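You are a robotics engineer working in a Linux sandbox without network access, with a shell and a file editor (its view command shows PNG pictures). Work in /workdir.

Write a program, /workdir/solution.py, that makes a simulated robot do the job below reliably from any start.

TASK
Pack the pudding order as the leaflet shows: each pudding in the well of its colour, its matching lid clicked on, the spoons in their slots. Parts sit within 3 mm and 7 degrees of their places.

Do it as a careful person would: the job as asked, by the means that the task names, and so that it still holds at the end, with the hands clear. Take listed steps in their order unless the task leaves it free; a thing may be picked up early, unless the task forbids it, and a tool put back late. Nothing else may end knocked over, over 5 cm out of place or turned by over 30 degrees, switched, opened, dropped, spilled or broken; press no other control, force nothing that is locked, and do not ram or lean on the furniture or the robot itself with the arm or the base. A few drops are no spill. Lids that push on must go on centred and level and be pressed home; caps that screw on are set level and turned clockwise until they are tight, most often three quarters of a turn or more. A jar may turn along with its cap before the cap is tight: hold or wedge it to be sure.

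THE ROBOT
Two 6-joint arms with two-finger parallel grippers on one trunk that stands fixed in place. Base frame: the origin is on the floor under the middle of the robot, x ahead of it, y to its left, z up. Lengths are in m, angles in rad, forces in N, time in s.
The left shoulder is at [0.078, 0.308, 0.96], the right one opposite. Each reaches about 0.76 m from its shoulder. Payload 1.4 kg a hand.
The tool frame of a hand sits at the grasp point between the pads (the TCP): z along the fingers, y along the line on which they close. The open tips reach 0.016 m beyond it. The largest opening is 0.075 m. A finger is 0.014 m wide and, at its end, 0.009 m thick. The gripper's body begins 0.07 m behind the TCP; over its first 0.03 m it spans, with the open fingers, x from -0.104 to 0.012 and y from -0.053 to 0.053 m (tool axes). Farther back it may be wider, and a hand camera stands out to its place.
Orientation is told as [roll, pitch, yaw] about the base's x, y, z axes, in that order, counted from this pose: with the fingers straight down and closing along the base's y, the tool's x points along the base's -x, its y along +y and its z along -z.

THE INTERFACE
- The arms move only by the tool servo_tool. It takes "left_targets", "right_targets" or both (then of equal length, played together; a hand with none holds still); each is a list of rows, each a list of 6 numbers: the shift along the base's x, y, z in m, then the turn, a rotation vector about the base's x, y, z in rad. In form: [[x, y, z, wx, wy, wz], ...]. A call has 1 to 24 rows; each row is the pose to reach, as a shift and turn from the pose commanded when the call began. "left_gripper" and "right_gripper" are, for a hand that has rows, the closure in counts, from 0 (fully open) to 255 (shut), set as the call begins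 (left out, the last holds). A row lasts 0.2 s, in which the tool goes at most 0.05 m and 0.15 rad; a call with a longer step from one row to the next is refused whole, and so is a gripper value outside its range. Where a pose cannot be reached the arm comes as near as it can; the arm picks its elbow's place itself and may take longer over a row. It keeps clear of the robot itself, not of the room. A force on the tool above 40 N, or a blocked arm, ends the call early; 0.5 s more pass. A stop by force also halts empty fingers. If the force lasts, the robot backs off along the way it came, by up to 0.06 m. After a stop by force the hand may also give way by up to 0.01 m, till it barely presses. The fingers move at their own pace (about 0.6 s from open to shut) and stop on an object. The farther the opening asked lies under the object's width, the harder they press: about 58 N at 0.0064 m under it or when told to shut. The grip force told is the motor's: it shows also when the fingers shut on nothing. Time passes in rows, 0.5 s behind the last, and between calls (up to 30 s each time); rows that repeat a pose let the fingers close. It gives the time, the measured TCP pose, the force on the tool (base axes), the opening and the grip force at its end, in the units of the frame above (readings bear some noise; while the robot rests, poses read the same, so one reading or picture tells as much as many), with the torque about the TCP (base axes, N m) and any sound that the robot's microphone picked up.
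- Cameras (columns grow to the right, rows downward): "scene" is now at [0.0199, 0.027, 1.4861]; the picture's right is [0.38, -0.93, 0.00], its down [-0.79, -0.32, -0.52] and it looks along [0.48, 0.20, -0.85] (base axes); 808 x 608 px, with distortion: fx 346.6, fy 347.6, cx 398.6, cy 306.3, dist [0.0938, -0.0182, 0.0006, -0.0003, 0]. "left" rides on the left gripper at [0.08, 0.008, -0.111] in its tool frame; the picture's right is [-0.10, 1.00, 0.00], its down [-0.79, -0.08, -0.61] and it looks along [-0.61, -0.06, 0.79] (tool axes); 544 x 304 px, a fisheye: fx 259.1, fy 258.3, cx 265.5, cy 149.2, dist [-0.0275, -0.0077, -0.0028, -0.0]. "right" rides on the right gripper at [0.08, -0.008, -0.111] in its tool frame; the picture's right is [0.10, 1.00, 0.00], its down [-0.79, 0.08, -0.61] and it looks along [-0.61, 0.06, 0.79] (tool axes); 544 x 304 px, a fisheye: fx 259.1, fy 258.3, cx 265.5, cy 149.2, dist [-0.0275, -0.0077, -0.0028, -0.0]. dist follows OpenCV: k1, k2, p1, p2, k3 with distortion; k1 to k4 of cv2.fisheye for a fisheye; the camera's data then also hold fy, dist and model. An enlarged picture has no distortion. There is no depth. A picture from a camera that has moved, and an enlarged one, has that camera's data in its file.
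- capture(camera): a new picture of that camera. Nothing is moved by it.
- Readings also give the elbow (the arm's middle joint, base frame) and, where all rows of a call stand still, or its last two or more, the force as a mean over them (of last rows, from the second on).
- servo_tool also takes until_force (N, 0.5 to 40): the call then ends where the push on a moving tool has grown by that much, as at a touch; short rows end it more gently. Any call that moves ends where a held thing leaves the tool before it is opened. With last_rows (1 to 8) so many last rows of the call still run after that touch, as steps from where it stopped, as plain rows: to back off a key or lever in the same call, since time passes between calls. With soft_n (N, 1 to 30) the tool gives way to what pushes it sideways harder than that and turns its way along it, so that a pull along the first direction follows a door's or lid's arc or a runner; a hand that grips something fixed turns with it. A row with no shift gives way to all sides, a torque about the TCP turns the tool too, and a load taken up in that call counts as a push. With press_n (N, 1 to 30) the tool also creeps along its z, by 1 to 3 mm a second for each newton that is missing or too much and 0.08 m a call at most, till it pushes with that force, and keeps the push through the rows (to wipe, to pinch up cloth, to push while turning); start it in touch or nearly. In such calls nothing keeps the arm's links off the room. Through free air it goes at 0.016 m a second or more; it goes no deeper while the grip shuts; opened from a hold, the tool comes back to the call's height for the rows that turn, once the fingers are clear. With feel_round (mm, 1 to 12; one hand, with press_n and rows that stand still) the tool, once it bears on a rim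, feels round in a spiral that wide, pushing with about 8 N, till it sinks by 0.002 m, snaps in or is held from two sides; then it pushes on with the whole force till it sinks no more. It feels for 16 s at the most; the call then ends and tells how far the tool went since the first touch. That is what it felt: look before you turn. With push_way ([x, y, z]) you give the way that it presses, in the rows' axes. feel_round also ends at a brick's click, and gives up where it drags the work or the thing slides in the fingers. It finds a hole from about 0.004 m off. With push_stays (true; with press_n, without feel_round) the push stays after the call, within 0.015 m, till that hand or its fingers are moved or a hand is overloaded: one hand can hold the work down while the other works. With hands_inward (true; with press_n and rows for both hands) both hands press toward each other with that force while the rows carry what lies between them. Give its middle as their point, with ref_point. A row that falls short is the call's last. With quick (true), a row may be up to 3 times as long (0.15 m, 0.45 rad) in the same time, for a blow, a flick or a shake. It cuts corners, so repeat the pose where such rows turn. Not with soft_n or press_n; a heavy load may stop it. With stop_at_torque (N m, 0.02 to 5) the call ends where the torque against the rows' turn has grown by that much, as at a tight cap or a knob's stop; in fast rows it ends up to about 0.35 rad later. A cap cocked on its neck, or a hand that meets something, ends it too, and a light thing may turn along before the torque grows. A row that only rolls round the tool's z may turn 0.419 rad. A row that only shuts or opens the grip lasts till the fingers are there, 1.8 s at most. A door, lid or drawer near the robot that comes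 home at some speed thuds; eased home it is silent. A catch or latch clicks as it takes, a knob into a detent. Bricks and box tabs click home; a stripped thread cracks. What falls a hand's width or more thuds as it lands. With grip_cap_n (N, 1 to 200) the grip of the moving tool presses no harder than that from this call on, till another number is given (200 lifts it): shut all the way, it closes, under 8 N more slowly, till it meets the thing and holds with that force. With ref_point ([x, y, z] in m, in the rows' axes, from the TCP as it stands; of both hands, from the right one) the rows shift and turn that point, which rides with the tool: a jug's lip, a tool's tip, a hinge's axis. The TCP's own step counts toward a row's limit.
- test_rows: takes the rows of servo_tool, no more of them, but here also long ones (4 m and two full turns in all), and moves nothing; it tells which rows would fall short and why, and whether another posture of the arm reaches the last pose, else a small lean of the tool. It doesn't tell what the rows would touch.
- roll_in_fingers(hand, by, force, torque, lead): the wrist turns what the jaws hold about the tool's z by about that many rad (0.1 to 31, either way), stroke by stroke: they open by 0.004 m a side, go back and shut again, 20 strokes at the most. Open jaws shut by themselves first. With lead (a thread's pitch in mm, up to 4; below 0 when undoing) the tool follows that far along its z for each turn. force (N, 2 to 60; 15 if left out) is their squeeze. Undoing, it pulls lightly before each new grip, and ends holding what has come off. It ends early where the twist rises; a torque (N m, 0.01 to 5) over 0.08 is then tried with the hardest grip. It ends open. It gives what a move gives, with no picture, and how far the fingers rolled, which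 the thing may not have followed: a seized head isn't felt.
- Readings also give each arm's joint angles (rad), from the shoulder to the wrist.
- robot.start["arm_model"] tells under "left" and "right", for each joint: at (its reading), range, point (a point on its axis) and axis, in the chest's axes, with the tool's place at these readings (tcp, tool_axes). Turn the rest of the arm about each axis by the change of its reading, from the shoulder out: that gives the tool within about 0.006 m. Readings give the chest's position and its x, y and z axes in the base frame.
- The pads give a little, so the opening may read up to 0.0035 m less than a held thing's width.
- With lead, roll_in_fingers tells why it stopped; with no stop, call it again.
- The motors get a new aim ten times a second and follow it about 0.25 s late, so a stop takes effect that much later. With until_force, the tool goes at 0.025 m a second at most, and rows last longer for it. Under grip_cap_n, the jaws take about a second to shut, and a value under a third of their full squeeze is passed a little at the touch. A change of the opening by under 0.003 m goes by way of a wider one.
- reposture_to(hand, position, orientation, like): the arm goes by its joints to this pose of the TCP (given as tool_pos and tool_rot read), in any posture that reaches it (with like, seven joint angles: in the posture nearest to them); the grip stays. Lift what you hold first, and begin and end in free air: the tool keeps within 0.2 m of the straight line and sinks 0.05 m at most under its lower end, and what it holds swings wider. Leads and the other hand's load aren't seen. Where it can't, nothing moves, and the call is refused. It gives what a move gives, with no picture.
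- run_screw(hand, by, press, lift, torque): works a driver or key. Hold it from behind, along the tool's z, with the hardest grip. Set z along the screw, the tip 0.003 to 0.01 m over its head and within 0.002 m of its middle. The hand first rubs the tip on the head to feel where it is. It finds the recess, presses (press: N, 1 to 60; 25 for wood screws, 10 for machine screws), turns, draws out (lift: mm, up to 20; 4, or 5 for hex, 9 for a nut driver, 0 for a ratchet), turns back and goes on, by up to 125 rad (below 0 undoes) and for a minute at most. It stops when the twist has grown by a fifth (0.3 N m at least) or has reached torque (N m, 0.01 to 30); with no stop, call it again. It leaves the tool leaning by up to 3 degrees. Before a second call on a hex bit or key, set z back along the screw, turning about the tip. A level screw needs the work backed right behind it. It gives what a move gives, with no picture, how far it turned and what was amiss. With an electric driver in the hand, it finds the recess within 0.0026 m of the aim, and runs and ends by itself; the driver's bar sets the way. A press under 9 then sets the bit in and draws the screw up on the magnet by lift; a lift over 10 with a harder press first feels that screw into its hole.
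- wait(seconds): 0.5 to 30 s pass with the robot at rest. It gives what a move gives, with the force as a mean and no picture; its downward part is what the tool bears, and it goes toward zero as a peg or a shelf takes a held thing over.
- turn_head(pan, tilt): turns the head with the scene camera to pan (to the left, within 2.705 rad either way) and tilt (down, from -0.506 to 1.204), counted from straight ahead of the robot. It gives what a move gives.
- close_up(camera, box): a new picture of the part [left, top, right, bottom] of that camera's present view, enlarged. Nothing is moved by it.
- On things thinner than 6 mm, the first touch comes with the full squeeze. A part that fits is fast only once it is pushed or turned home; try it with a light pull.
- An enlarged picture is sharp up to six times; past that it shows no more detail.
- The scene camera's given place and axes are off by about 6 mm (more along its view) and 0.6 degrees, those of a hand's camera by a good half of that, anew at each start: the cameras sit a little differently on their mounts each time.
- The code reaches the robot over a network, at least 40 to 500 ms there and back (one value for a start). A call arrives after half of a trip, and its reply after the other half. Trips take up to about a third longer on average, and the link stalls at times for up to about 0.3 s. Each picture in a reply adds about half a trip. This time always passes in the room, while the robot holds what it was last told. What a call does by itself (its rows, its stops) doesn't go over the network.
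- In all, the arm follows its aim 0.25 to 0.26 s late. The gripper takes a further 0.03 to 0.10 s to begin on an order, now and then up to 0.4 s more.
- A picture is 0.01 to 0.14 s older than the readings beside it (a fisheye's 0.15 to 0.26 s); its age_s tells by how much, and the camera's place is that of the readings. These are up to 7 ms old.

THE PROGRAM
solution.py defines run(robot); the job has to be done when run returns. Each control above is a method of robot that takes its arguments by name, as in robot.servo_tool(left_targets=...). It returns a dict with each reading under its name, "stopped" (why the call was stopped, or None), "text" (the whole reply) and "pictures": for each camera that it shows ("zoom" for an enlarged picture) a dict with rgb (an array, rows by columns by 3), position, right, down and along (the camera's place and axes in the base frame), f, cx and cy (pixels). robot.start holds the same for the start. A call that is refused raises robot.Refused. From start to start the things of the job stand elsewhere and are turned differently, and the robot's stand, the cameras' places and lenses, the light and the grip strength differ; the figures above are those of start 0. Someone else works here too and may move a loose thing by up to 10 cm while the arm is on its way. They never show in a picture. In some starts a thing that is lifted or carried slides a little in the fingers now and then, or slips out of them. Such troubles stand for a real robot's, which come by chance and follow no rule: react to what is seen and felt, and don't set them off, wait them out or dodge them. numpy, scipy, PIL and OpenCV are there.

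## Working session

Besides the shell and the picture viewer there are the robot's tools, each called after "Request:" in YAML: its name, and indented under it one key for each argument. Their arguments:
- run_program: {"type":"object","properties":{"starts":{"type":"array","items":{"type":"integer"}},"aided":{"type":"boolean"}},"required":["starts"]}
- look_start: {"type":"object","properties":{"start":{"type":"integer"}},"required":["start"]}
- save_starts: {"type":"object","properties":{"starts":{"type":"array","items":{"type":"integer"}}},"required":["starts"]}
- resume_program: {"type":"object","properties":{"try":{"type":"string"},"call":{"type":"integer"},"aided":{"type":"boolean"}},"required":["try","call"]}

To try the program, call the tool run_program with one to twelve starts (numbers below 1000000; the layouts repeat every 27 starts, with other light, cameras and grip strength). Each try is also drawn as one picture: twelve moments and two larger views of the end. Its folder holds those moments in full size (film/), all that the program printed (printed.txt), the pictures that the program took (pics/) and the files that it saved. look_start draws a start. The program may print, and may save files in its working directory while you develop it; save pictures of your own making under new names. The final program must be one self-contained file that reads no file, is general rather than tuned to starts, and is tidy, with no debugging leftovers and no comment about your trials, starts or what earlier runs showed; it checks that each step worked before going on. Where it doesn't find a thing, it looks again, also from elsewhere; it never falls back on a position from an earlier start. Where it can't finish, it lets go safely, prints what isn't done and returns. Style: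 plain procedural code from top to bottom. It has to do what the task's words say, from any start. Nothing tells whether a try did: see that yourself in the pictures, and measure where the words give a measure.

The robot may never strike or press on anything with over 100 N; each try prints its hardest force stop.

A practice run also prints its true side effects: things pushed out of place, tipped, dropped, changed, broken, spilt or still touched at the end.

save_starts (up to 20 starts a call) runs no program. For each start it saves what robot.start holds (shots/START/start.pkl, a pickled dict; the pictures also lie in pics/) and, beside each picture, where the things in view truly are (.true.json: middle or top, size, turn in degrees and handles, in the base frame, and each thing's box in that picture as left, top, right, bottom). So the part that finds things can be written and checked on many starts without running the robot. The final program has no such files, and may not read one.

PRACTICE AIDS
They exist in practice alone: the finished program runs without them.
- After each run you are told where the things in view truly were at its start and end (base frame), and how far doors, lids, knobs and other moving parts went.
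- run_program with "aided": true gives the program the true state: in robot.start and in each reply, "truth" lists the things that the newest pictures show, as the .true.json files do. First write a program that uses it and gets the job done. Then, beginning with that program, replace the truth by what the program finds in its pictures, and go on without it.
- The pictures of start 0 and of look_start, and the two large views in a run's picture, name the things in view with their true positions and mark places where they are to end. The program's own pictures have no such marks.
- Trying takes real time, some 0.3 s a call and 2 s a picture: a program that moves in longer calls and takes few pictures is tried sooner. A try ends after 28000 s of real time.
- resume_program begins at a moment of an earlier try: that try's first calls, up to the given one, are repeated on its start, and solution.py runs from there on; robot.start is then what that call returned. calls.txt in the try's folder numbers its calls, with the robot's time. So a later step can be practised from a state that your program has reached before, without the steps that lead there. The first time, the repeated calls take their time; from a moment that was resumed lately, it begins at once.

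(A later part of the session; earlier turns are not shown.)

```bash
cd /workdir && cat src/70_job.py
```

```text
# ---------------------------------------------------------------- picking and placing

def corners_of(pose, kind):
    half = 0.012 if kind == "spoon" else 0.03
    return placed(pose, [(x, y, z) for x in (-half, half) for y in (-half, half) for z in (0, HEIGHT[kind])])


def release(robot, world, station):
    """Open the fingers a little and draw the hand back."""
    arm = station["arm"]
    world[arm]["holds"] = None
    servo(robot, world, arm, [np.zeros(6)], opening_for(station["grasp"], PUT_MARGIN), grip_cap_n=FULL_GRIP)
    glide(robot, world, arm, [shifted(world["poses"]["hand", arm], station["way"] * 0.05)], speed=0.1)


def pick(robot, world, name, station):
    """Check the part from close by, move in and close the fingers on it."""
    arm, grasp, hand, poses = station["arm"], station["grasp"], world[station["arm"]], world["poses"]
    planned, standoff = poses[name], 0.06 if name[0] == "lid" else 0.045

    def tool(distance):
        return shifted(poses[name] @ station["turn"] @ grasp["tool"], station["way"] * distance)

    expected = strain(world, arm, tool(0)[None])[0]
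    travel(robot, world, arm, tool(standoff), opening_for(grasp, PICK_MARGIN))
    for _ in range(3):
        if name not in look(robot, world, arm, corners_of(poses[name], name[0]), name):
            forget(world, name)
            raise Setback("it is not where it was seen")
        if length(poses[name][:3, 3] - planned[:3, 3]) > 0.012:
            raise Setback("it has been moved")
        if strain(world, arm, tool(0)[None])[0] > min(1.0, max(0.75, expected + 0.15)):
            raise Setback("it is a farther stretch than it seemed")
        off = twist_between(poses["hand", arm], tool(standoff))
        if length(np.cross(off[:3], station["way"])) < 0.01 and length(off[3:]) < 0.04:
            break
        glide(robot, world, arm, [tool(standoff)])

    # A stretched arm moves by fits and starts, so it goes in a few corrected steps and looks once more.
    steps = (0.035, 0.024, 0.012) if strain(world, arm, tool(0)[None])[0] > 0.4 else ()
    glide(robot, world, arm, [tool(0.035)] + [tool(0.002)] * (not steps), speed=0.08)
    for distance in steps:
        home_in(robot, world, arm, tool(distance), 0.004)
    if steps:
        look(robot, world, arm, corners_of(poses[name], name[0]), name)
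    if length(home_in(robot, world, arm, tool(0), 0.0025) / (0.005, 0.005, 0.007)) > 1:
        raise Setback("the fingers do not get to it")
    grip = inverse(poses["hand", arm]) @ poses[name] @ station["turn"]
    servo(robot, world, arm, [np.zeros(6)], 0.0, grip_cap_n=grasp["force"])
    if hand["opening"] < EMPTY_OPENING or abs(hand["opening"] - grasp["width"]) > 0.006:
        raise Setback("the fingers did not close on it")
    grip[1, 3] -= placed(grip, grasp["tool"][:3, 3])[1]
    hand.update({"holds": name, "grip": grip, "held width": hand["opening"]})
    world["holder"][name] = ("hand", arm)
    world["snapped"].discard(name)


def lift(robot, world, station):
    """Draw the held part straight up from its site, in corrected steps as long as it could jam."""
    arm, poses, site = station["arm"], world["poses"], station["site"]
    name, depth = world[arm]["holds"], depth_in(site["holder"])
    start, resting = poses["hand", arm], site["pose"][2, 3]
    for _ in range(8):
        height = poses[name][2, 3] - resting
        if height > depth + 0.008:
            return
        goal = height + 0.02 if height < depth - 0.015 else depth + 0.022
        goal += poses["hand", arm][2, 3] - height - start[2, 3]
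        glide(robot, world, arm, [shifted(start, UP * goal)], speed=0.08)
    raise Setback("it does not come free")


def press_home(robot, world, arm, name, seat):
    """Lower the held part onto its seat, press lightly and ease off again. Tells whether it got there. A spoon
    that catches would turn in the fingers and wedge, so it is hardly pressed; once half in, it drops by itself."""
    must_snap = name[0] == "lid" and seat[2, 3] > BOARD_Z + LID_SEAT
    limit, enough = (0.011, 0.014) if name[0] == "spoon" else (0.04 if must_snap else 0.025, 0.007)
    pressing = 0.0
    for _ in range(10):
        off = seat[:3, 3] - world["poses"][name][:3, 3]
        arrived = name in world["snapped"] if must_snap else off[2] > -0.003 and pressing > 0.004
        if arrived or pressing > limit - 0.004:
            break
        distance = np.clip(0.01 - off[2], 0.004, limit - max(0, pressing))
        aside = 0.5 * off.clip(-0.002, 0.002) * (1, 1, 0) * (off[2] > -0.02 or pressing > 0.003)
        pressing += push(robot, world, arm, -UP, distance, aside)
    if pressing > 0.004:
        push(robot, world, arm, UP, pressing)
    return name in world["snapped"] if must_snap else world["poses"][name][2, 3] - seat[2, 3] < enough


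def put(robot, world, name, station):
    """Carry the held part over a site, line it up by sight, press it in and let go."""
    arm, hand, poses, holder = station["arm"], world[station["arm"]], world["poses"], station["site"]["holder"]
    mouth, within = depth_in(holder), {"spoon": 0.001, "cup": 0.002, "lid": 0.001}[name[0]] if holder else 0.005
    # A tilted hand gives way forward when it meets something, so a spoon is aimed a little short.
    short = pose_of([0, -0.0018 * station["grasp"]["tool"][1, 2] * (name[0] == "spoon"), 0])

    def seat(height=0.0):
        return shifted((site_in(poses, holder) if holder else station["site"])["pose"] @ station["turn"], UP * height)

    def tool(height):
        return seat(mouth + height) @ short @ inverse(hand["grip"])

    travel(robot, world, arm, tool(0.022))
    for attempt in range(10 if name[0] == "spoon" else 5):
        points = np.vstack([corners_of(poses[name], name[0]), ball(seat()[:3, 3], 0.04), ball(seat(-0.03)[:3, 3], 0.04)])
        hidden = not holder or not in_sight(poses, arm, holder)
        seen = look(robot, world, arm, np.vstack([points, ball(seat()[:3, 3], 0.08 * hidden)]), holder)
        off = twist_between(poses[name], seat(mouth) @ short)
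        if name not in seen or not (hidden or holder in seen) or length(off[:2]) > 0.012 or length(off[3:]) > 0.06:
            glide(robot, world, arm, [tool(0.022 + 0.015 * (name not in seen) * (attempt % 2 == 0))], speed=0.1)
            continue
        if off[2] < -0.012 or length(off[:2] @ seat()[:2, :2] / (0.0014, 0.002)) > 1:
            if off[2] < -0.012:
                glide(robot, world, arm, [tool(0.008)], speed=0.06)
            home_in(robot, world, arm, tool(0.005), (within, within, 0.005), hand["grip"][:3, 3])
            if name[0] == "spoon":
                continue
        if press_home(robot, world, arm, name, seat()):
            poses[name], world["holder"][name] = seat(), holder
            return release(robot, world, station)
        lift(robot, world, {**station, "site": {"pose": seat(0.004), "holder": holder}})
    raise Setback("it does not go into its place" if name in seen else "it is not seen in the hand")


def still_held(robot, world, arm):
    """Whether the hand still has its part. The pads may close all the way on a spoon, so that takes a look."""
    hand, name = world[arm], world[arm]["holds"]
    if name:
        take_readings(world, robot.wait(seconds=1))
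        hand["held width"] = hand["opening"]
        if hand["opening"] < EMPTY_OPENING and name not in look(robot, world, arm, corners_of(world["poses"][name], name[0])):
            hand["holds"] = None
            forget(world, name)
    return bool(hand["holds"])


def set_down(robot, world, arm):
    """Lower the held part until it rests on whatever is below."""
    name, pressing = world[arm]["holds"], 0.0
    while pressing < 0.018 and world["poses"][name][2, 3] > BOARD_Z - 0.02:
        pressing += push(robot, world, arm, -UP, 0.012)
    push(robot, world, arm, UP, pressing)


def carry(robot, world, name, source, target):
    """Bring the held part to its target. If it will not go in, it is taken back to where it came from."""
    for station in (target, target, source):
        try:
            lift(robot, world, source)
            put(robot, world, name, station)
        except Setback:
            if not still_held(robot, world, source["arm"]):
                raise
        else:
            if station is target:
                return
            raise Setback("it does not go into its place")
    set_down(robot, world, source["arm"])
    raise Setback("it goes neither into its place nor back")


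def transfer(robot, world, plan):
    """Move a part as planned. Whatever happens, the hand ends up empty."""
    name, arm = plan["name"], plan["pick"]["arm"]
    try:
        pick(robot, world, name, plan["pick"])
        carry(robot, world, name, plan["pick"], plan["put"])
    except (Setback, robot.Refused):
        world["failed"].append((name, arm, id(plan["pick"]["grasp"])))
        if world[arm]["holds"]:
            forget(world, name)
        release(robot, world, plan["pick"])
        raise


def draw_board(robot, world, plan):
    """Pull the board by a stand, let go, and find where it has got to with all that is on it."""
    stand, arm, way, poses = plan["name"], plan["pick"]["arm"], plan["way"], world["poses"]
    before, gone, pulling = dict(poses), 0.0, 0.0
    try:
        pick(robot, world, stand, plan["pick"])
        while gone < BOARD_PULL - 0.003 and pulling < 0.08:
            pulling += push(robot, world, arm, way, 0.008 if gone < BOARD_PULL - 0.012 else 0.004)
            gone = (middle(poses, stand) - middle(before, stand)) @ way
        push(robot, world, arm, -way, pulling)
    finally:
        world["board drawn"] = gone > 0.012
        before = with_board_moved(before, pose_of(gone * way))
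        poses.update({name: before[name] for name in named(before, "board", "stand", *CARRIER, *PARTS)})
        world["holder"].pop(stand, None)
        release(robot, world, plan["pick"])
    park(robot, world, arm)
    find_carrier(robot, world)
    after = with_board_moved(before, poses[PLATE] @ inverse(before[PLATE]))
    poses.update({name: after[name] for name in named(before, "board", "stand", *PARTS)})
    if not world["board drawn"]:
        raise Setback("the board does not slide")


# ---------------------------------------------------------------- the job

TOLERANCE, MEASURING_ERROR = 0.003, 0.0005
MOST_FAILURES = 5


def hover(robot, world, arm, place):
    """Bring the open hand to where its camera looks down at a place. Tells whether the arm has such a pose."""
    outward = unit((place - ARM_BASE[arm]) * (1, 1, 0))
    tools = np.array([pose_of(place + 0.17 * UP - (0.17 * np.tan(tilt + 0.38) - 0.035) * outward,
                              tool_axes(np.arctan2(outward[1], outward[0]), tilt)) for tilt in np.arange(-0.3, 0.8, 0.1)])
    usable = (strain(world, arm, tools) < 0.3) & (clearance(world["poses"], tools, hand_spheres(FULL_OPENING)) > 0.025)
    if usable.any():
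        travel(robot, world, arm, tools[usable][0], FULL_OPENING)
    return usable.any()


def calibrate(robot, world, arm, name):
    """Before a hand's first job, measure how its camera sits and how far off it reads, at the carrier or the part."""
    for place in (middle(world["poses"], PLATE), world["poses"][name][:3, 3]):
        if hover(robot, world, arm, place):
            calibrate_mount(robot, world, arm)
            if look(robot, world, arm, ball(place, 0.11)):
                world[arm]["calibrated"] = True
                return
    raise Setback(f"the {arm} hand does not find its bearings")


def search_by_hand(robot, world, wanted):
    """Look over the board with the hands' cameras for parts that the scene camera does not show."""
    poses = world["poses"]
    places = [placed(poses[BOARD], (x, y, 0)) for y in (-0.22, 0.22, 0.0) for x in (-0.08, 0.055, 0.19)]
    for place in places:
        if all(name in poses for name in wanted):
            return
        arm, other = sorted(ARMS, key=lambda side: length(place - ARM_BASE[side]))
        park(robot, world, other)
        if hover(robot, world, arm, place):
            look(robot, world, arm, ball(place, 0.14))
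            view = take_view(robot, world, arm, ball(place, 0.17))
            for name in sorted(set(wanted) - set(poses), key=lambda part: part[0]):
                seek(world, [view], name)


def note_done(world, seen):
    """Count those of these parts as done that sit well within the tolerance. A spoon has play in its slot, and
    counts as done only as long as it does not lean beyond the tolerance."""
    poses = world["poses"]
    for name in named(seen, *PARTS):
        holder = world["holder"].get(name)
        if holder == ("cup", name[1]) and name in world["snapped"]:
            world["done"].add(name)
        elif holder and (holder[0] == "slot" or holder == ("well", name[1])):
            off = length(middle(poses, name) - middle({name: site_in(poses, holder)["pose"]}, name))
            if off < TOLERANCE - MEASURING_ERROR and lean(poses[name]) < np.radians(6):
                world["done"].add(name)
            elif off > TOLERANCE + MEASURING_ERROR and name[0] == "spoon":
                world["done"].discard(name)


def take_stock(robot, world, failures):
    """Clear the view and find all parts. Gives those that can be packed next, in the leaflet's order."""
    def clear_view():
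        for arm in ARMS:
            park(robot, world, arm)

    clear_view()
    note_done(world, survey(robot, world))
    missing = [name for name in ORDER if name not in world["poses"] and failures[name] < MOST_FAILURES]
    if missing:
        world["hidden"].update(missing)
        search_by_hand(robot, world, missing)
        failures.update(name for name in missing if name not in world["poses"])
        clear_view()
    return [name for name in ORDER if name not in world["done"] and failures[name] < MOST_FAILURES
            and (name[0] != "lid" or ("cup", name[1]) in world["done"])]


def next_step(world, waiting):
    """The part to pack next, and its holder. The spoons are alike, so any of them may go into any slot."""
    name = waiting[0]
    spoons = [spoon for spoon in named(waiting, "spoon") if spoon in world["poses"]]
    if not spoons:
        return name, (HOME[name[0]], name[1])
    for spoon in spoons:
        if world["holder"][spoon] in named(world["poses"], "slot"):
            return spoon, world["holder"][spoon]
    return next_spoon(world, spoons, vacant(world, "slot"))


def pack(robot, world, name, holder):
    """Make the next move toward putting a part into its holder, and check the result."""
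    if name not in world["poses"]:
        raise Setback("it is not found")
    plan = plan_step(world, name, holder)
    if plan["cost"] == np.inf:
        raise Setback("it is out of reach")
    if not world[plan["pick"]["arm"]]["calibrated"]:
        return calibrate(robot, world, plan["pick"]["arm"], plan["name"])
    if plan["name"][0] == "stand":
        return draw_board(robot, world, plan)
    transfer(robot, world, plan)
    if plan["put"]["site"]["holder"] == holder:
        note_done(world, look(robot, world, plan["put"]["arm"], corners_of(world["poses"][name], name[0]), name))
        if name not in world["done"]:
            raise Setback("it is not seen to sit right")


def run(robot):
    world, failures = new_world(robot.start), collections.Counter()
    for _ in range(60):
        name = ("the", "survey")
        try:
            waiting = take_stock(robot, world, failures)
            if not waiting:
                break
            name, holder = next_step(world, waiting)
            pack(robot, world, name, holder)
        except (Setback, robot.Refused) as setback:
            print(*name, "-", setback)
            failures[name] += 1
            if failures["the", "survey"] >= MOST_FAILURES:
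                break
    left = [f"{kind} {label}" for kind, label in ORDER if (kind, label) not in world["done"]]
    print("Not packed: " + ", ".join(left) if left else "The order is packed.")
```

```bash
cd /workdir && cat src/50_plan.py src/60_move.py
```

```text
# ---------------------------------------------------------------- reach and clearance

def strain(world, arm, tools):
    """0 for poses well within the arm's range, rising to 1 at its limits and above 1 beyond them."""
    posture = arm_posture(arm, reading_for(world, arm, tools))
    slack = np.minimum(posture["joints"] - JOINT_LOW, JOINT_HIGH - posture["joints"]).min(1)
    return np.maximum(0, np.maximum(1 - (posture["spare"] + 0.002) / 0.03, 1 - slack / 0.2))


def hand_spheres(opening):
    """The hand as spheres in the tool frame: x, y, z, radius, and 1 for those that may skim the board."""
    plate = [(-0.005, 0.016), (-0.013, 0.008), (-0.021, 0), (-0.029, -0.008), (-0.037, -0.016), (-0.045, -0.025),
             (-0.056, -0.033), (-0.067, -0.04), (-0.085, -0.046), (-0.104, -0.052), (-0.008, -0.002),
             (-0.014, -0.017), (-0.027, -0.032)] + [(0.006, z) for z in (0.016, 0.004, -0.01, -0.025, -0.04, -0.056)]
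    spheres = [(x, side * (opening / 2 + thickness), z, 0, z > -0.012)
               for x, z in plate for side in (1, -1) for thickness in (0, max(0.009, 0.007 - 0.36 * z))]
    spheres += [(x, y, -0.076, 0.015, 0) for x in (-0.09, -0.06, -0.03, -0.003) for y in (-0.04, 0, 0.04)]
    spheres += [(-0.044, 0, z, radius, 0) for z, radius in ((-0.115, 0.034), (-0.16, 0.036), (-0.21, 0.05), (-0.24, 0.05))]
    spheres += [(x, 0, -0.111, 0.012, 0) for x in (0.025, 0.05)] + [(0.078, y, -0.111, 0.016, 0) for y in (0.008, -0.008)]
    return np.array(spheres)


def part_spheres(kind, grip):
    if kind == "spoon":
        spheres = [(0, 0, z, 0.005, 0) for z in np.arange(0.005, 0.07, 0.012)] + [(0, 0, 0.081, 0.012, 0)]
    else:
        rings = [(0.016, 0.007), (0.019, 0.03), (0.021, 0.054)] if kind == "cup" else [(0.024, 0.007)]
        spheres = [(x, y, z, 0.007, 0) for radius, z in rings for x, y in outline(radius, count=12)]
    spheres = np.array(spheres)
    return np.c_[placed(grip, spheres[:, :3]), spheres[:, 3:]]


def clearance(poses, tools, spheres, without=()):
    """For each tool pose, the least gap between these spheres and the room, counted up to 0.05."""
    points = tools[:, None, :3, 3] + spheres[:, :3] @ tools[:, :3, :3].transpose(0, 2, 1)
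    height = points[..., 2] - BOARD_Z
    gaps = np.where((spheres[:, 4] > 0) & (height > 0), 0.05, height)
    if BOARD in poses:
        back = seen_from(poses[BOARD], points)[..., 0]
        gaps = np.min([gaps, LEAFLET_X + 0.3 * height - back, np.maximum(SHELF_X - back, SHELF_Z - points[..., 2])], 0)
    for name in named(poses, "deck", "base", *CARRIER, "stand", *PARTS):
        near = length(points - middle(poses, name)) < {"deck": np.inf, "base": 0.2, "plate": 0.2}.get(name[0], 0.11)
        if name not in without and near.any():
            gaps[near] = np.minimum(gaps[near], distance_to(name[0], seen_from(poses[name], points[near])))
    return np.minimum((gaps - spheres[:, 3]).min(1), 0.05)


# ---------------------------------------------------------------- grasps
# A station is how one arm, with one grasp, works at a site.

PICK_MARGIN, PUT_MARGIN = 0.011, 0.006
REGRASP_COST, DRAWING_COST = 6, 12


@functools.cache
def grasps(kind):
    """Ways to hold a part: the tool's pose in the part's frame, the width held, a cost and the squeeze."""
    choices = []

    def add(point, yaw, degrees, width, cost, force=LIGHT_GRIP):
        for side in (0,) if kind in ROUND else (0, np.pi):
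            tool = spin(side) @ pose_of(point, tool_axes(yaw, np.radians(degrees)))
            choices.append({"tool": tool, "width": width, "cost": cost, "force": force})

    if kind == "cup":
        for degrees in (-30, -15, 0, 12, 22, 32, 42, 50, 58, 65):
            add([0, 0, 0.048 + 0.004 * (degrees > 45)], 0, degrees, 0.053, ((degrees - 15) / 30) ** 2, FULL_GRIP)
        for short, degrees in itertools.product((0.007, 0.013, 0.018, 0.022), (60, 65, 69, 72)):
            width = 2 * np.sqrt(0.0265 ** 2 - max(0, short - 0.016) ** 2)
            add([-short, 0, 0.054 + 0.016 * np.cos(np.radians(degrees))], 0, degrees, width, 2 + 0.01 * (1000 * short) ** 2)
    if kind == "lid":
        for degrees in (-25, -18, -10, 0, 10, 18, 25, 32, 40, 50):
            corner = tool_axes(0, np.radians(degrees)) @ [0.006 if degrees >= 0 else -0.005, 0, 0.016]
            ahead = np.copysign(0.0055 * (1 - abs(degrees) / 50), degrees)
            add(np.array([-ahead, 0, 0.003]) - corner, 0, degrees, 0.06, ((degrees - 10) / 25) ** 2, FULL_GRIP)
    if kind == "spoon":
        for degrees in (-20, -10, 0, 10, 20, 30, 40, 50, 58, 65, 71, 77):
            short = 0.007 + 0.005 * (degrees > 70)
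            point = np.array([0, 0, 0.079]) - tool_axes(np.pi / 2, np.radians(degrees)) @ [-0.001, 0, short]
            add(point, np.pi / 2, degrees, 0.003, ((degrees - 10) / 35) ** 2)
        # Holding the bowl by its edges gains reach, the more so askew; but then a firm squeeze would twist the spoon.
        for degrees, skew in itertools.product((45, 60, 70), (0, -0.08, 0.08, -0.15, 0.15)):
            point = [0, 0, 0.08] - tool_axes(skew, np.radians(degrees)) @ UP * 0.009
            add(point, skew, degrees, 0.022, 10 + 100 * skew ** 2, LIGHT_GRIP - 28 * abs(skew))
    if kind == "stand":
        for degrees, (yaw, width) in itertools.product((0, 20, 35, 45, 55), ((0, 0.0216), (np.pi / 2, 0.015))):
            add([0, 0, 0.022], yaw, degrees, width, (degrees / 45) ** 2, FULL_GRIP)
    return choices


def opening_for(grasp, margin):
    return min(FULL_OPENING, grasp["width"] + 2 * margin)


def depth_in(holder):
    """How far a part must rise to come free of its holder."""
    return {"stand": 0.028, "slot": 0.028, "well": 0.024, "cup": 0.007}[holder[0]] if holder else 0.0


def stations(world, poses, name, site, margin):
    """The best station at a site for each arm and grasp, among the turns that the part's symmetry allows."""
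    kind, found = name[0], []
    without = [name, site["holder"], ("well", name[1]) if site["holder"] else None]
    for arm in ARMS:
        outward = (site["pose"][:3, 3] - ARM_BASE[arm]) @ site["pose"][:3, :3]
        spins = np.arctan2(outward[1], outward[0]) + np.radians(np.arange(-180, 180, 15)) if kind in ROUND else [0]
        frames = np.array([site["pose"] @ spin(angle) for angle in spins])
        for grasp in grasps(kind):
            spheres = hand_spheres(opening_for(grasp, margin))

            def rate(tools, shifts):
                tried = np.concatenate([shifted(tools, shift) for shift in shifts])
                load = strain(world, arm, tried).reshape(len(shifts), -1).max(0)
                gap = np.zeros(len(tools))
                if (load < 1).any():
                    gaps = clearance(poses, tried[np.tile(load < 1, len(shifts))], spheres, without)
                    gap[load < 1] = gaps.reshape(len(shifts), -1).min(0)
                costs = 5 * load ** 3 + 200 * np.maximum(0, load - 0.75) ** 2 + 8 * np.maximum(0, 1 - gap / 0.016) ** 2
                return np.where(gap > 0.001, costs, np.inf)

            tools = frames @ grasp["tool"]
            joints = arm_posture(arm, tools)["joints"]
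            costs = rate(tools, [0 * UP, (depth_in(site["holder"]) + 0.012) * UP])
            costs += 0.15 * joints[:, 5] ** 2 + 0.5 * joints[:, 4] ** 2
            best = {"cost": np.inf}
            for number in np.argsort(costs)[:4]:
                if costs[number] < best["cost"]:
                    back = -tools[number, :3, 2]
                    ways = np.array([UP, unit(UP + back), back])
                    extra = 0.5 * rate(tools[[number] * 3], [0.02 * ways, 0.045 * ways]) + (0, 0.05, 0.1)
                    if costs[number] + extra.min() < best["cost"]:
                        best = {"cost": costs[number] + extra.min(), "arm": arm, "grasp": grasp, "site": site,
                                "turn": spin(spins[number]), "way": ways[extra.argmin()]}
            best["cost"] += 0.5 * world["failed"].count((name, arm, id(grasp)))
            found.append(best)
    return found


def cheapest(plans):
    return min(plans, key=lambda plan: plan["cost"], default={"cost": np.inf})


def best_transfer(name, picks, puts):
    """The cheapest arm and grasp that serve at both sites."""
    return cheapest({"cost": pick["cost"] + put["cost"] + grasp["cost"], "name": name, "pick": pick, "put": put}
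                    for pick, put, grasp in zip(picks, puts, grasps(name[0]) * 2))


def pick_stations(world, poses, name):
    return stations(world, poses, name, {"pose": poses[name], "holder": world["holder"].get(name)}, PICK_MARGIN)


def vacant(world, kind):
    return [holder for holder in named(world["poses"], kind) if holder not in world["holder"].values()]


def next_spoon(world, spoons, slots):
    """The spoon and slot that come first in the cheapest order of filling these slots."""
    def scene(waiting, filled):
        poses = {name: pose for name, pose in world["poses"].items() if name not in spoons or name in waiting}
        return {**poses, **{("spoon", slot): site_in(poses, slot)["pose"] for slot in filled}}

    @functools.cache
    def picks(spoon, waiting):
        return pick_stations(world, scene(waiting, ()), spoon)

    @functools.cache
    def puts(slot, filled):
        return stations(world, scene((), filled), ("spoon", None), site_in(world["poses"], slot), PUT_MARGIN)

    @functools.cache
    def best_order(waiting, free):
        options = [(0.0, None, None)] * (not waiting or not free)
        for spoon, slot in itertools.product(waiting, free):
            beside = tuple(other for other in waiting if length(middle(world["poses"], other) - middle(world["poses"], spoon)) < 0.2)
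            first = best_transfer(spoon, picks(spoon, beside), puts(slot, tuple(other for other in slots if other not in free)))
            rest = best_order(tuple(other for other in waiting if other != spoon), tuple(other for other in free if other != slot))
            options.append((min(first["cost"], 100 + len(waiting)) + rest[0], spoon, slot))
        return min(options, key=lambda option: option[0])

    return best_order(tuple(spoons), tuple(slots))[1:]


def spare_sites(world, name):
    """Places to set a part down on the way: empty stands for a spoon, else the roomiest spots on the board."""
    poses = world["poses"]
    if name[0] == "spoon":
        return [site_in(poses, stand) for stand in vacant(world, "stand")]
    xs, ys = (np.arange(low + 0.045, high - 0.045, 0.01) for low, high in (BOARD_X, BOARD_Y))
    spots = placed(poses[BOARD], [(x, y, 0.005) for x in xs for y in ys])
    room = np.min([distance_to(other[0], seen_from(poses[other], spots))
                   for other in named(poses, "deck", "plate", "stand", *PARTS)], 0)
    sites = []
    while room.max() > 0.045 and len(sites) < 10:
        sites.append(site_on_board(spots[room.argmax()]))
        room[length(spots - spots[room.argmax()]) < 0.07] = 0
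    return sites


def loose_parts(world):
    return [name for name in named(world["poses"], "cup", "lid") if world["holder"][name] is None]


def picking_cost(world, poses, name):
    return min(pick["cost"] + grasp["cost"] for pick, grasp in zip(pick_stations(world, poses, name), grasps(name[0]) * 2))


def plan_aside(world, name, later_cost):
    """The transfer of a part to a spare site, also counting what the new state of things will cost later."""
    poses, plans = world["poses"], []
    picks = pick_stations(world, poses, name)
    for site in spare_sites(world, name):
        plan = best_transfer(name, picks, stations(world, poses, name, site, PICK_MARGIN))
        plans.append({**plan, "cost": plan["cost"] + later_cost({**poses, name: site["pose"]})})
    return cheapest(plans)


def plan_transfer(world, name, holder):
    """The next transfer that brings a part to this holder. It may only take the part to a spare site from which
    another grasp or the other arm does better, or take a loose part out of the way."""
    poses = world["poses"]
    picks, puts = pick_stations(world, poses, name), stations(world, poses, name, site_in(poses, holder), PUT_MARGIN)
    best = best_transfer(name, picks, puts)
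    for site in spare_sites(world, name) if best["cost"] > REGRASP_COST else ():
        there = stations(world, poses, name, site, PICK_MARGIN)
        first = best_transfer(name, picks, there)
        first["cost"] += REGRASP_COST + best_transfer(name, there, puts)["cost"]
        best = cheapest([best, first])
    for other in loose_parts(world) if best["cost"] > REGRASP_COST else ():
        if other != name and length(middle(poses, other) - middle(poses, name)) < 0.25:
            bar = picking_cost(world, poses, name) - REGRASP_COST
            if picking_cost(world, {key: pose for key, pose in poses.items() if key != other}, name) < bar:
                aside = plan_aside(world, other, lambda scene: picking_cost(world, scene, name))
                return aside if aside["cost"] < bar else best
    return best


def with_board_moved(poses, motion):
    return {**poses, **{name: motion @ poses[name] for name in named(poses, "board", "stand", *CARRIER, *PARTS)}}


def plan_step(world, name, holder):
    """The next step toward packing a part. If it stands too far off, the loose board is drawn a little nearer by an
    empty stand, once; a part that would then be hard to get at is set aside first."""
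    poses, direct = world["poses"], plan_transfer(world, name, holder)
    if direct["cost"] < DRAWING_COST or world["board drawn"] or not vacant(world, "stand"):
        return direct
    way = unit(min(((ARM_BASE[arm] - poses[name][:3, 3]) * (1, 1, 0) for arm in ARMS), key=length))
    after = with_board_moved(poses, pose_of(BOARD_PULL * way))
    pulls = [best_transfer(stand, pick_stations(world, poses, stand), pick_stations(world, after, stand))
             for stand in vacant(world, "stand")]
    pull = min(pulls, key=lambda plan: plan["cost"] + 12 * length(middle(poses, plan["name"]) - middle(poses, name)))
    if DRAWING_COST + pull["cost"] / 3 + plan_transfer({**world, "poses": after}, name, holder)["cost"] >= direct["cost"]:
        return direct
    for other in loose_parts(world):
        def later_cost(scene):
            return picking_cost(world, with_board_moved(scene, pose_of(BOARD_PULL * way)), other)

        if later_cost(poses) > picking_cost(world, poses, other) + 2:
            aside = plan_aside(world, other, later_cost)
            if aside["cost"] < later_cost(poses) + 2:
                return aside
    return {**pull, "way": way}
# ---------------------------------------------------------------- moving

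def servo(robot, world, arm, rows, opening=None, **options):
    hand = world[arm]
    if opening is not None:
        options[arm + "_gripper"] = int(round(255 * (1 - opening / FULL_OPENING)))
    reply = robot.servo_tool(**{arm + "_targets": np.asarray(rows).tolist()}, **options)
    take_readings(world, reply)
    if "snap" in (reply.get("heard") or ""):
        world["snapped"].add(hand["holds"])
    if reply["stopped"]:
        raise Setback(f"the {arm} arm was stopped: {reply['stopped']}")
    if hand["holds"] and hand["opening"] < 0.5 * hand["held width"] - 0.0003:
        raise Setback("it has slipped in the fingers")


def between(arm, start, end, shares):
    """Tool poses on a line that is straight, but for a bend round the arm's own base. The yaw goes round the way
    that the wrist allows, and apart from the tilt."""
    def yaw(tool):
        outward = tool[:3, 3] - ARM_BASE[arm]
        azimuth = np.arctan2(outward[1], outward[0])
        return azimuth + wrapped(heading(tool) - azimuth)

    shares, swing = np.asarray(shares)[:, None], yaw(end) - yaw(start)
    twist = twist_between(start, nudged(end, np.r_[0, 0, 0, -swing * UP]))
    tools = nudged(nudged(np.tile(start, (len(shares), 1, 1)), shares * twist), shares * np.r_[0, 0, 0, swing * UP])
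    tools = np.concatenate([tools, [start, end]])
    away = (tools[:, :3, 3] - ARM_BASE[arm]) * (1, 1, 0)
    room = length(away) + np.minimum(0, 0.07 + (tools[:, :3, :3] @ CAMERA_IN_TOOL * unit(away)).sum(1))
    return shifted(tools, unit(away) * np.maximum(0, min(0.19, *room[-2:]) - room)[:, None])[:-2]


def path_through(world, arm, corners, speed):
    """Poses, a row apart, on straight lines through these corners. The path slows down at each corner and
    bends toward the shoulder where the arm would be stretched."""
    path = [world["poses"]["hand", arm]]
    for corner in corners:
        dense = between(arm, path[-1], corner, np.linspace(0, 1, 9))
        steps = np.array([twist_between(*pair) for pair in zip(dense, dense[1:])])
        count = int(np.ceil(10 * max(length(steps[:, :3]).max() / (0.2 * speed), length(steps[:, 3:]).max() / 0.14)))
        ramp = np.minimum(np.arange(1, count + 2), np.arange(count + 1, 0, -1)).clip(max=max(1, count / 5))
        path += [path[-1]] * (len(path) > 1) + list(between(arm, path[-1], corner, np.cumsum(ramp) / ramp.sum()))
    path = np.array(path)
    spare = arm_posture(arm, reading_for(world, arm, path))["spare"]
    from_ends = np.maximum(0, length(path[:, None, :3, 3] - path[[0, -1], :3, 3]) - 0.03)
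    missing = (np.maximum(spare[[0, -1]], -0.001) + 0.3 * from_ends).min(1).clip(max=0.015) - spare
    path[1:] = shifted(path, 1.1 * np.maximum(0, missing)[:, None] * unit((ARM_BASE[arm] - path[:, :3, 3]) * (1, 1, 0)))[1:]
    return path


def glide(robot, world, arm, corners, opening=None, speed=0.22):
    """Go through these poses. Tells whether the arm kept up."""
    path = reading_for(world, arm, path_through(world, arm, corners, speed))
    readings = [path[0]]
    for start, end in zip(path, path[1:]):
        step = twist_between(start, end)
        count = 1 + int(max(length(step[:3]) / 0.049, length(step[3:]) / 0.148))
        readings += [nudged(start, step * (part + 1) / count) for part in range(count)]
    for first in range(0, len(readings) - 1, 21):
        rows = [twist_between(readings[first], row) for row in readings[first + 1:first + 22]]
        servo(robot, world, arm, rows, None if first else opening)
        behind = twist_between(world[arm]["reading"], readings[first + len(rows)])
        if length(behind[:3]) > 0.03 or length(behind[3:]) > 0.15:
            return False
    return True


def route(world, arm, goal, opening):
    """Corners of a way to a pose: up, across as low as is safe, and down."""
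    poses, hand = world["poses"], world[arm]
    start, spheres = poses["hand", arm], hand_spheres(opening)
    if hand["holds"]:
        spheres = np.vstack([spheres, part_spheres(hand["holds"][0], hand["grip"])])
    best = (np.inf, [goal])
    for level in np.arange(min(start[2, 3], goal[2, 3]), BOARD_Z + 0.28, 0.012):
        if level < best[0]:
            corners = [shifted(end, UP * (level - end[2, 3])) for end in (start, goal) if level > end[2, 3] + 0.005] + [goal]
            path = path_through(world, arm, corners, 0.07)
            gaps = clearance(poses, path, spheres, [hand["holds"]])
            aside = length(path[:, None, :2, 3] - path[[0, -1], :2, 3])
            wanted = np.where(path[:, 2, 3] > level - 0.006, 0.024, (gaps[[0, -1]] + 0.3 * aside).min(1).clip(max=0.024))
            cost = level + 20 * max(0, (wanted - gaps).max()) + 0.2 * max(0, strain(world, arm, path).max() - 0.9)
            best = min(best, (cost, corners), key=lambda option: option[0])
    return best[1]


def travel(robot, world, arm, goal, opening=None):
    for _ in range(3):
        if glide(robot, world, arm, route(world, arm, goal, max(world[arm]["opening"], opening or 0)), opening):
            return
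    raise Setback(f"the {arm} arm does not get there")


def park(robot, world, arm):
    """Fold the arm away to its side, out of the other's way and of the scene camera's sight."""
    azimuth = np.radians(75) * np.sign(ARM_BASE[arm][1])
    spot = pose_of(ARM_BASE[arm] + turn(UP * azimuth) @ [0.205, 0, -0.015], tool_axes(azimuth, 0.07))
    above = (world["poses"]["hand", arm] - spot)[:3, 3]
    if length(above) > 0.05:
        if above[2] > 0.015:
            glide(robot, world, arm, [shifted(world["poses"]["hand", arm], -above[2] * UP)])
        travel(robot, world, arm, spot)


def home_in(robot, world, arm, goal, within, point=(0, 0, 0)):
    """Correct the soft arm until a point of the tool frame is that near its place for the goal pose."""
    for rounds_left in range(5, -1, -1):
        tool = world["poses"]["hand", arm]
        off, twist = placed(goal, point) - placed(tool, point), twist_between(tool, goal)
        if not rounds_left or (length(off / within) < 1 and length(twist[3:]) < 0.025):
            return off
        twist[3:] *= 0.6
        twist[:3] = 0.8 * off - np.cross(twist[3:], tool[:3, :3] @ point)
        twist /= max(1, length(twist[:3]) / 0.01, length(twist[3:]) / 0.1)
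        servo(robot, world, arm, [twist, twist])


def push(robot, world, arm, way, distance, aside=0):
    """Aim that far along a way, slowly. Gives how far the tool stays behind its aim, which is what it presses with."""
    before, count = world[arm]["reading"][:3, 3], max(1, int(np.ceil(abs(distance) / 0.006)))
    servo(robot, world, arm, np.outer(np.arange(1, count + 1) / count, [*(distance * way + aside), 0, 0, 0]))
    return distance - (world[arm]["reading"][:3, 3] - before) @ way
```

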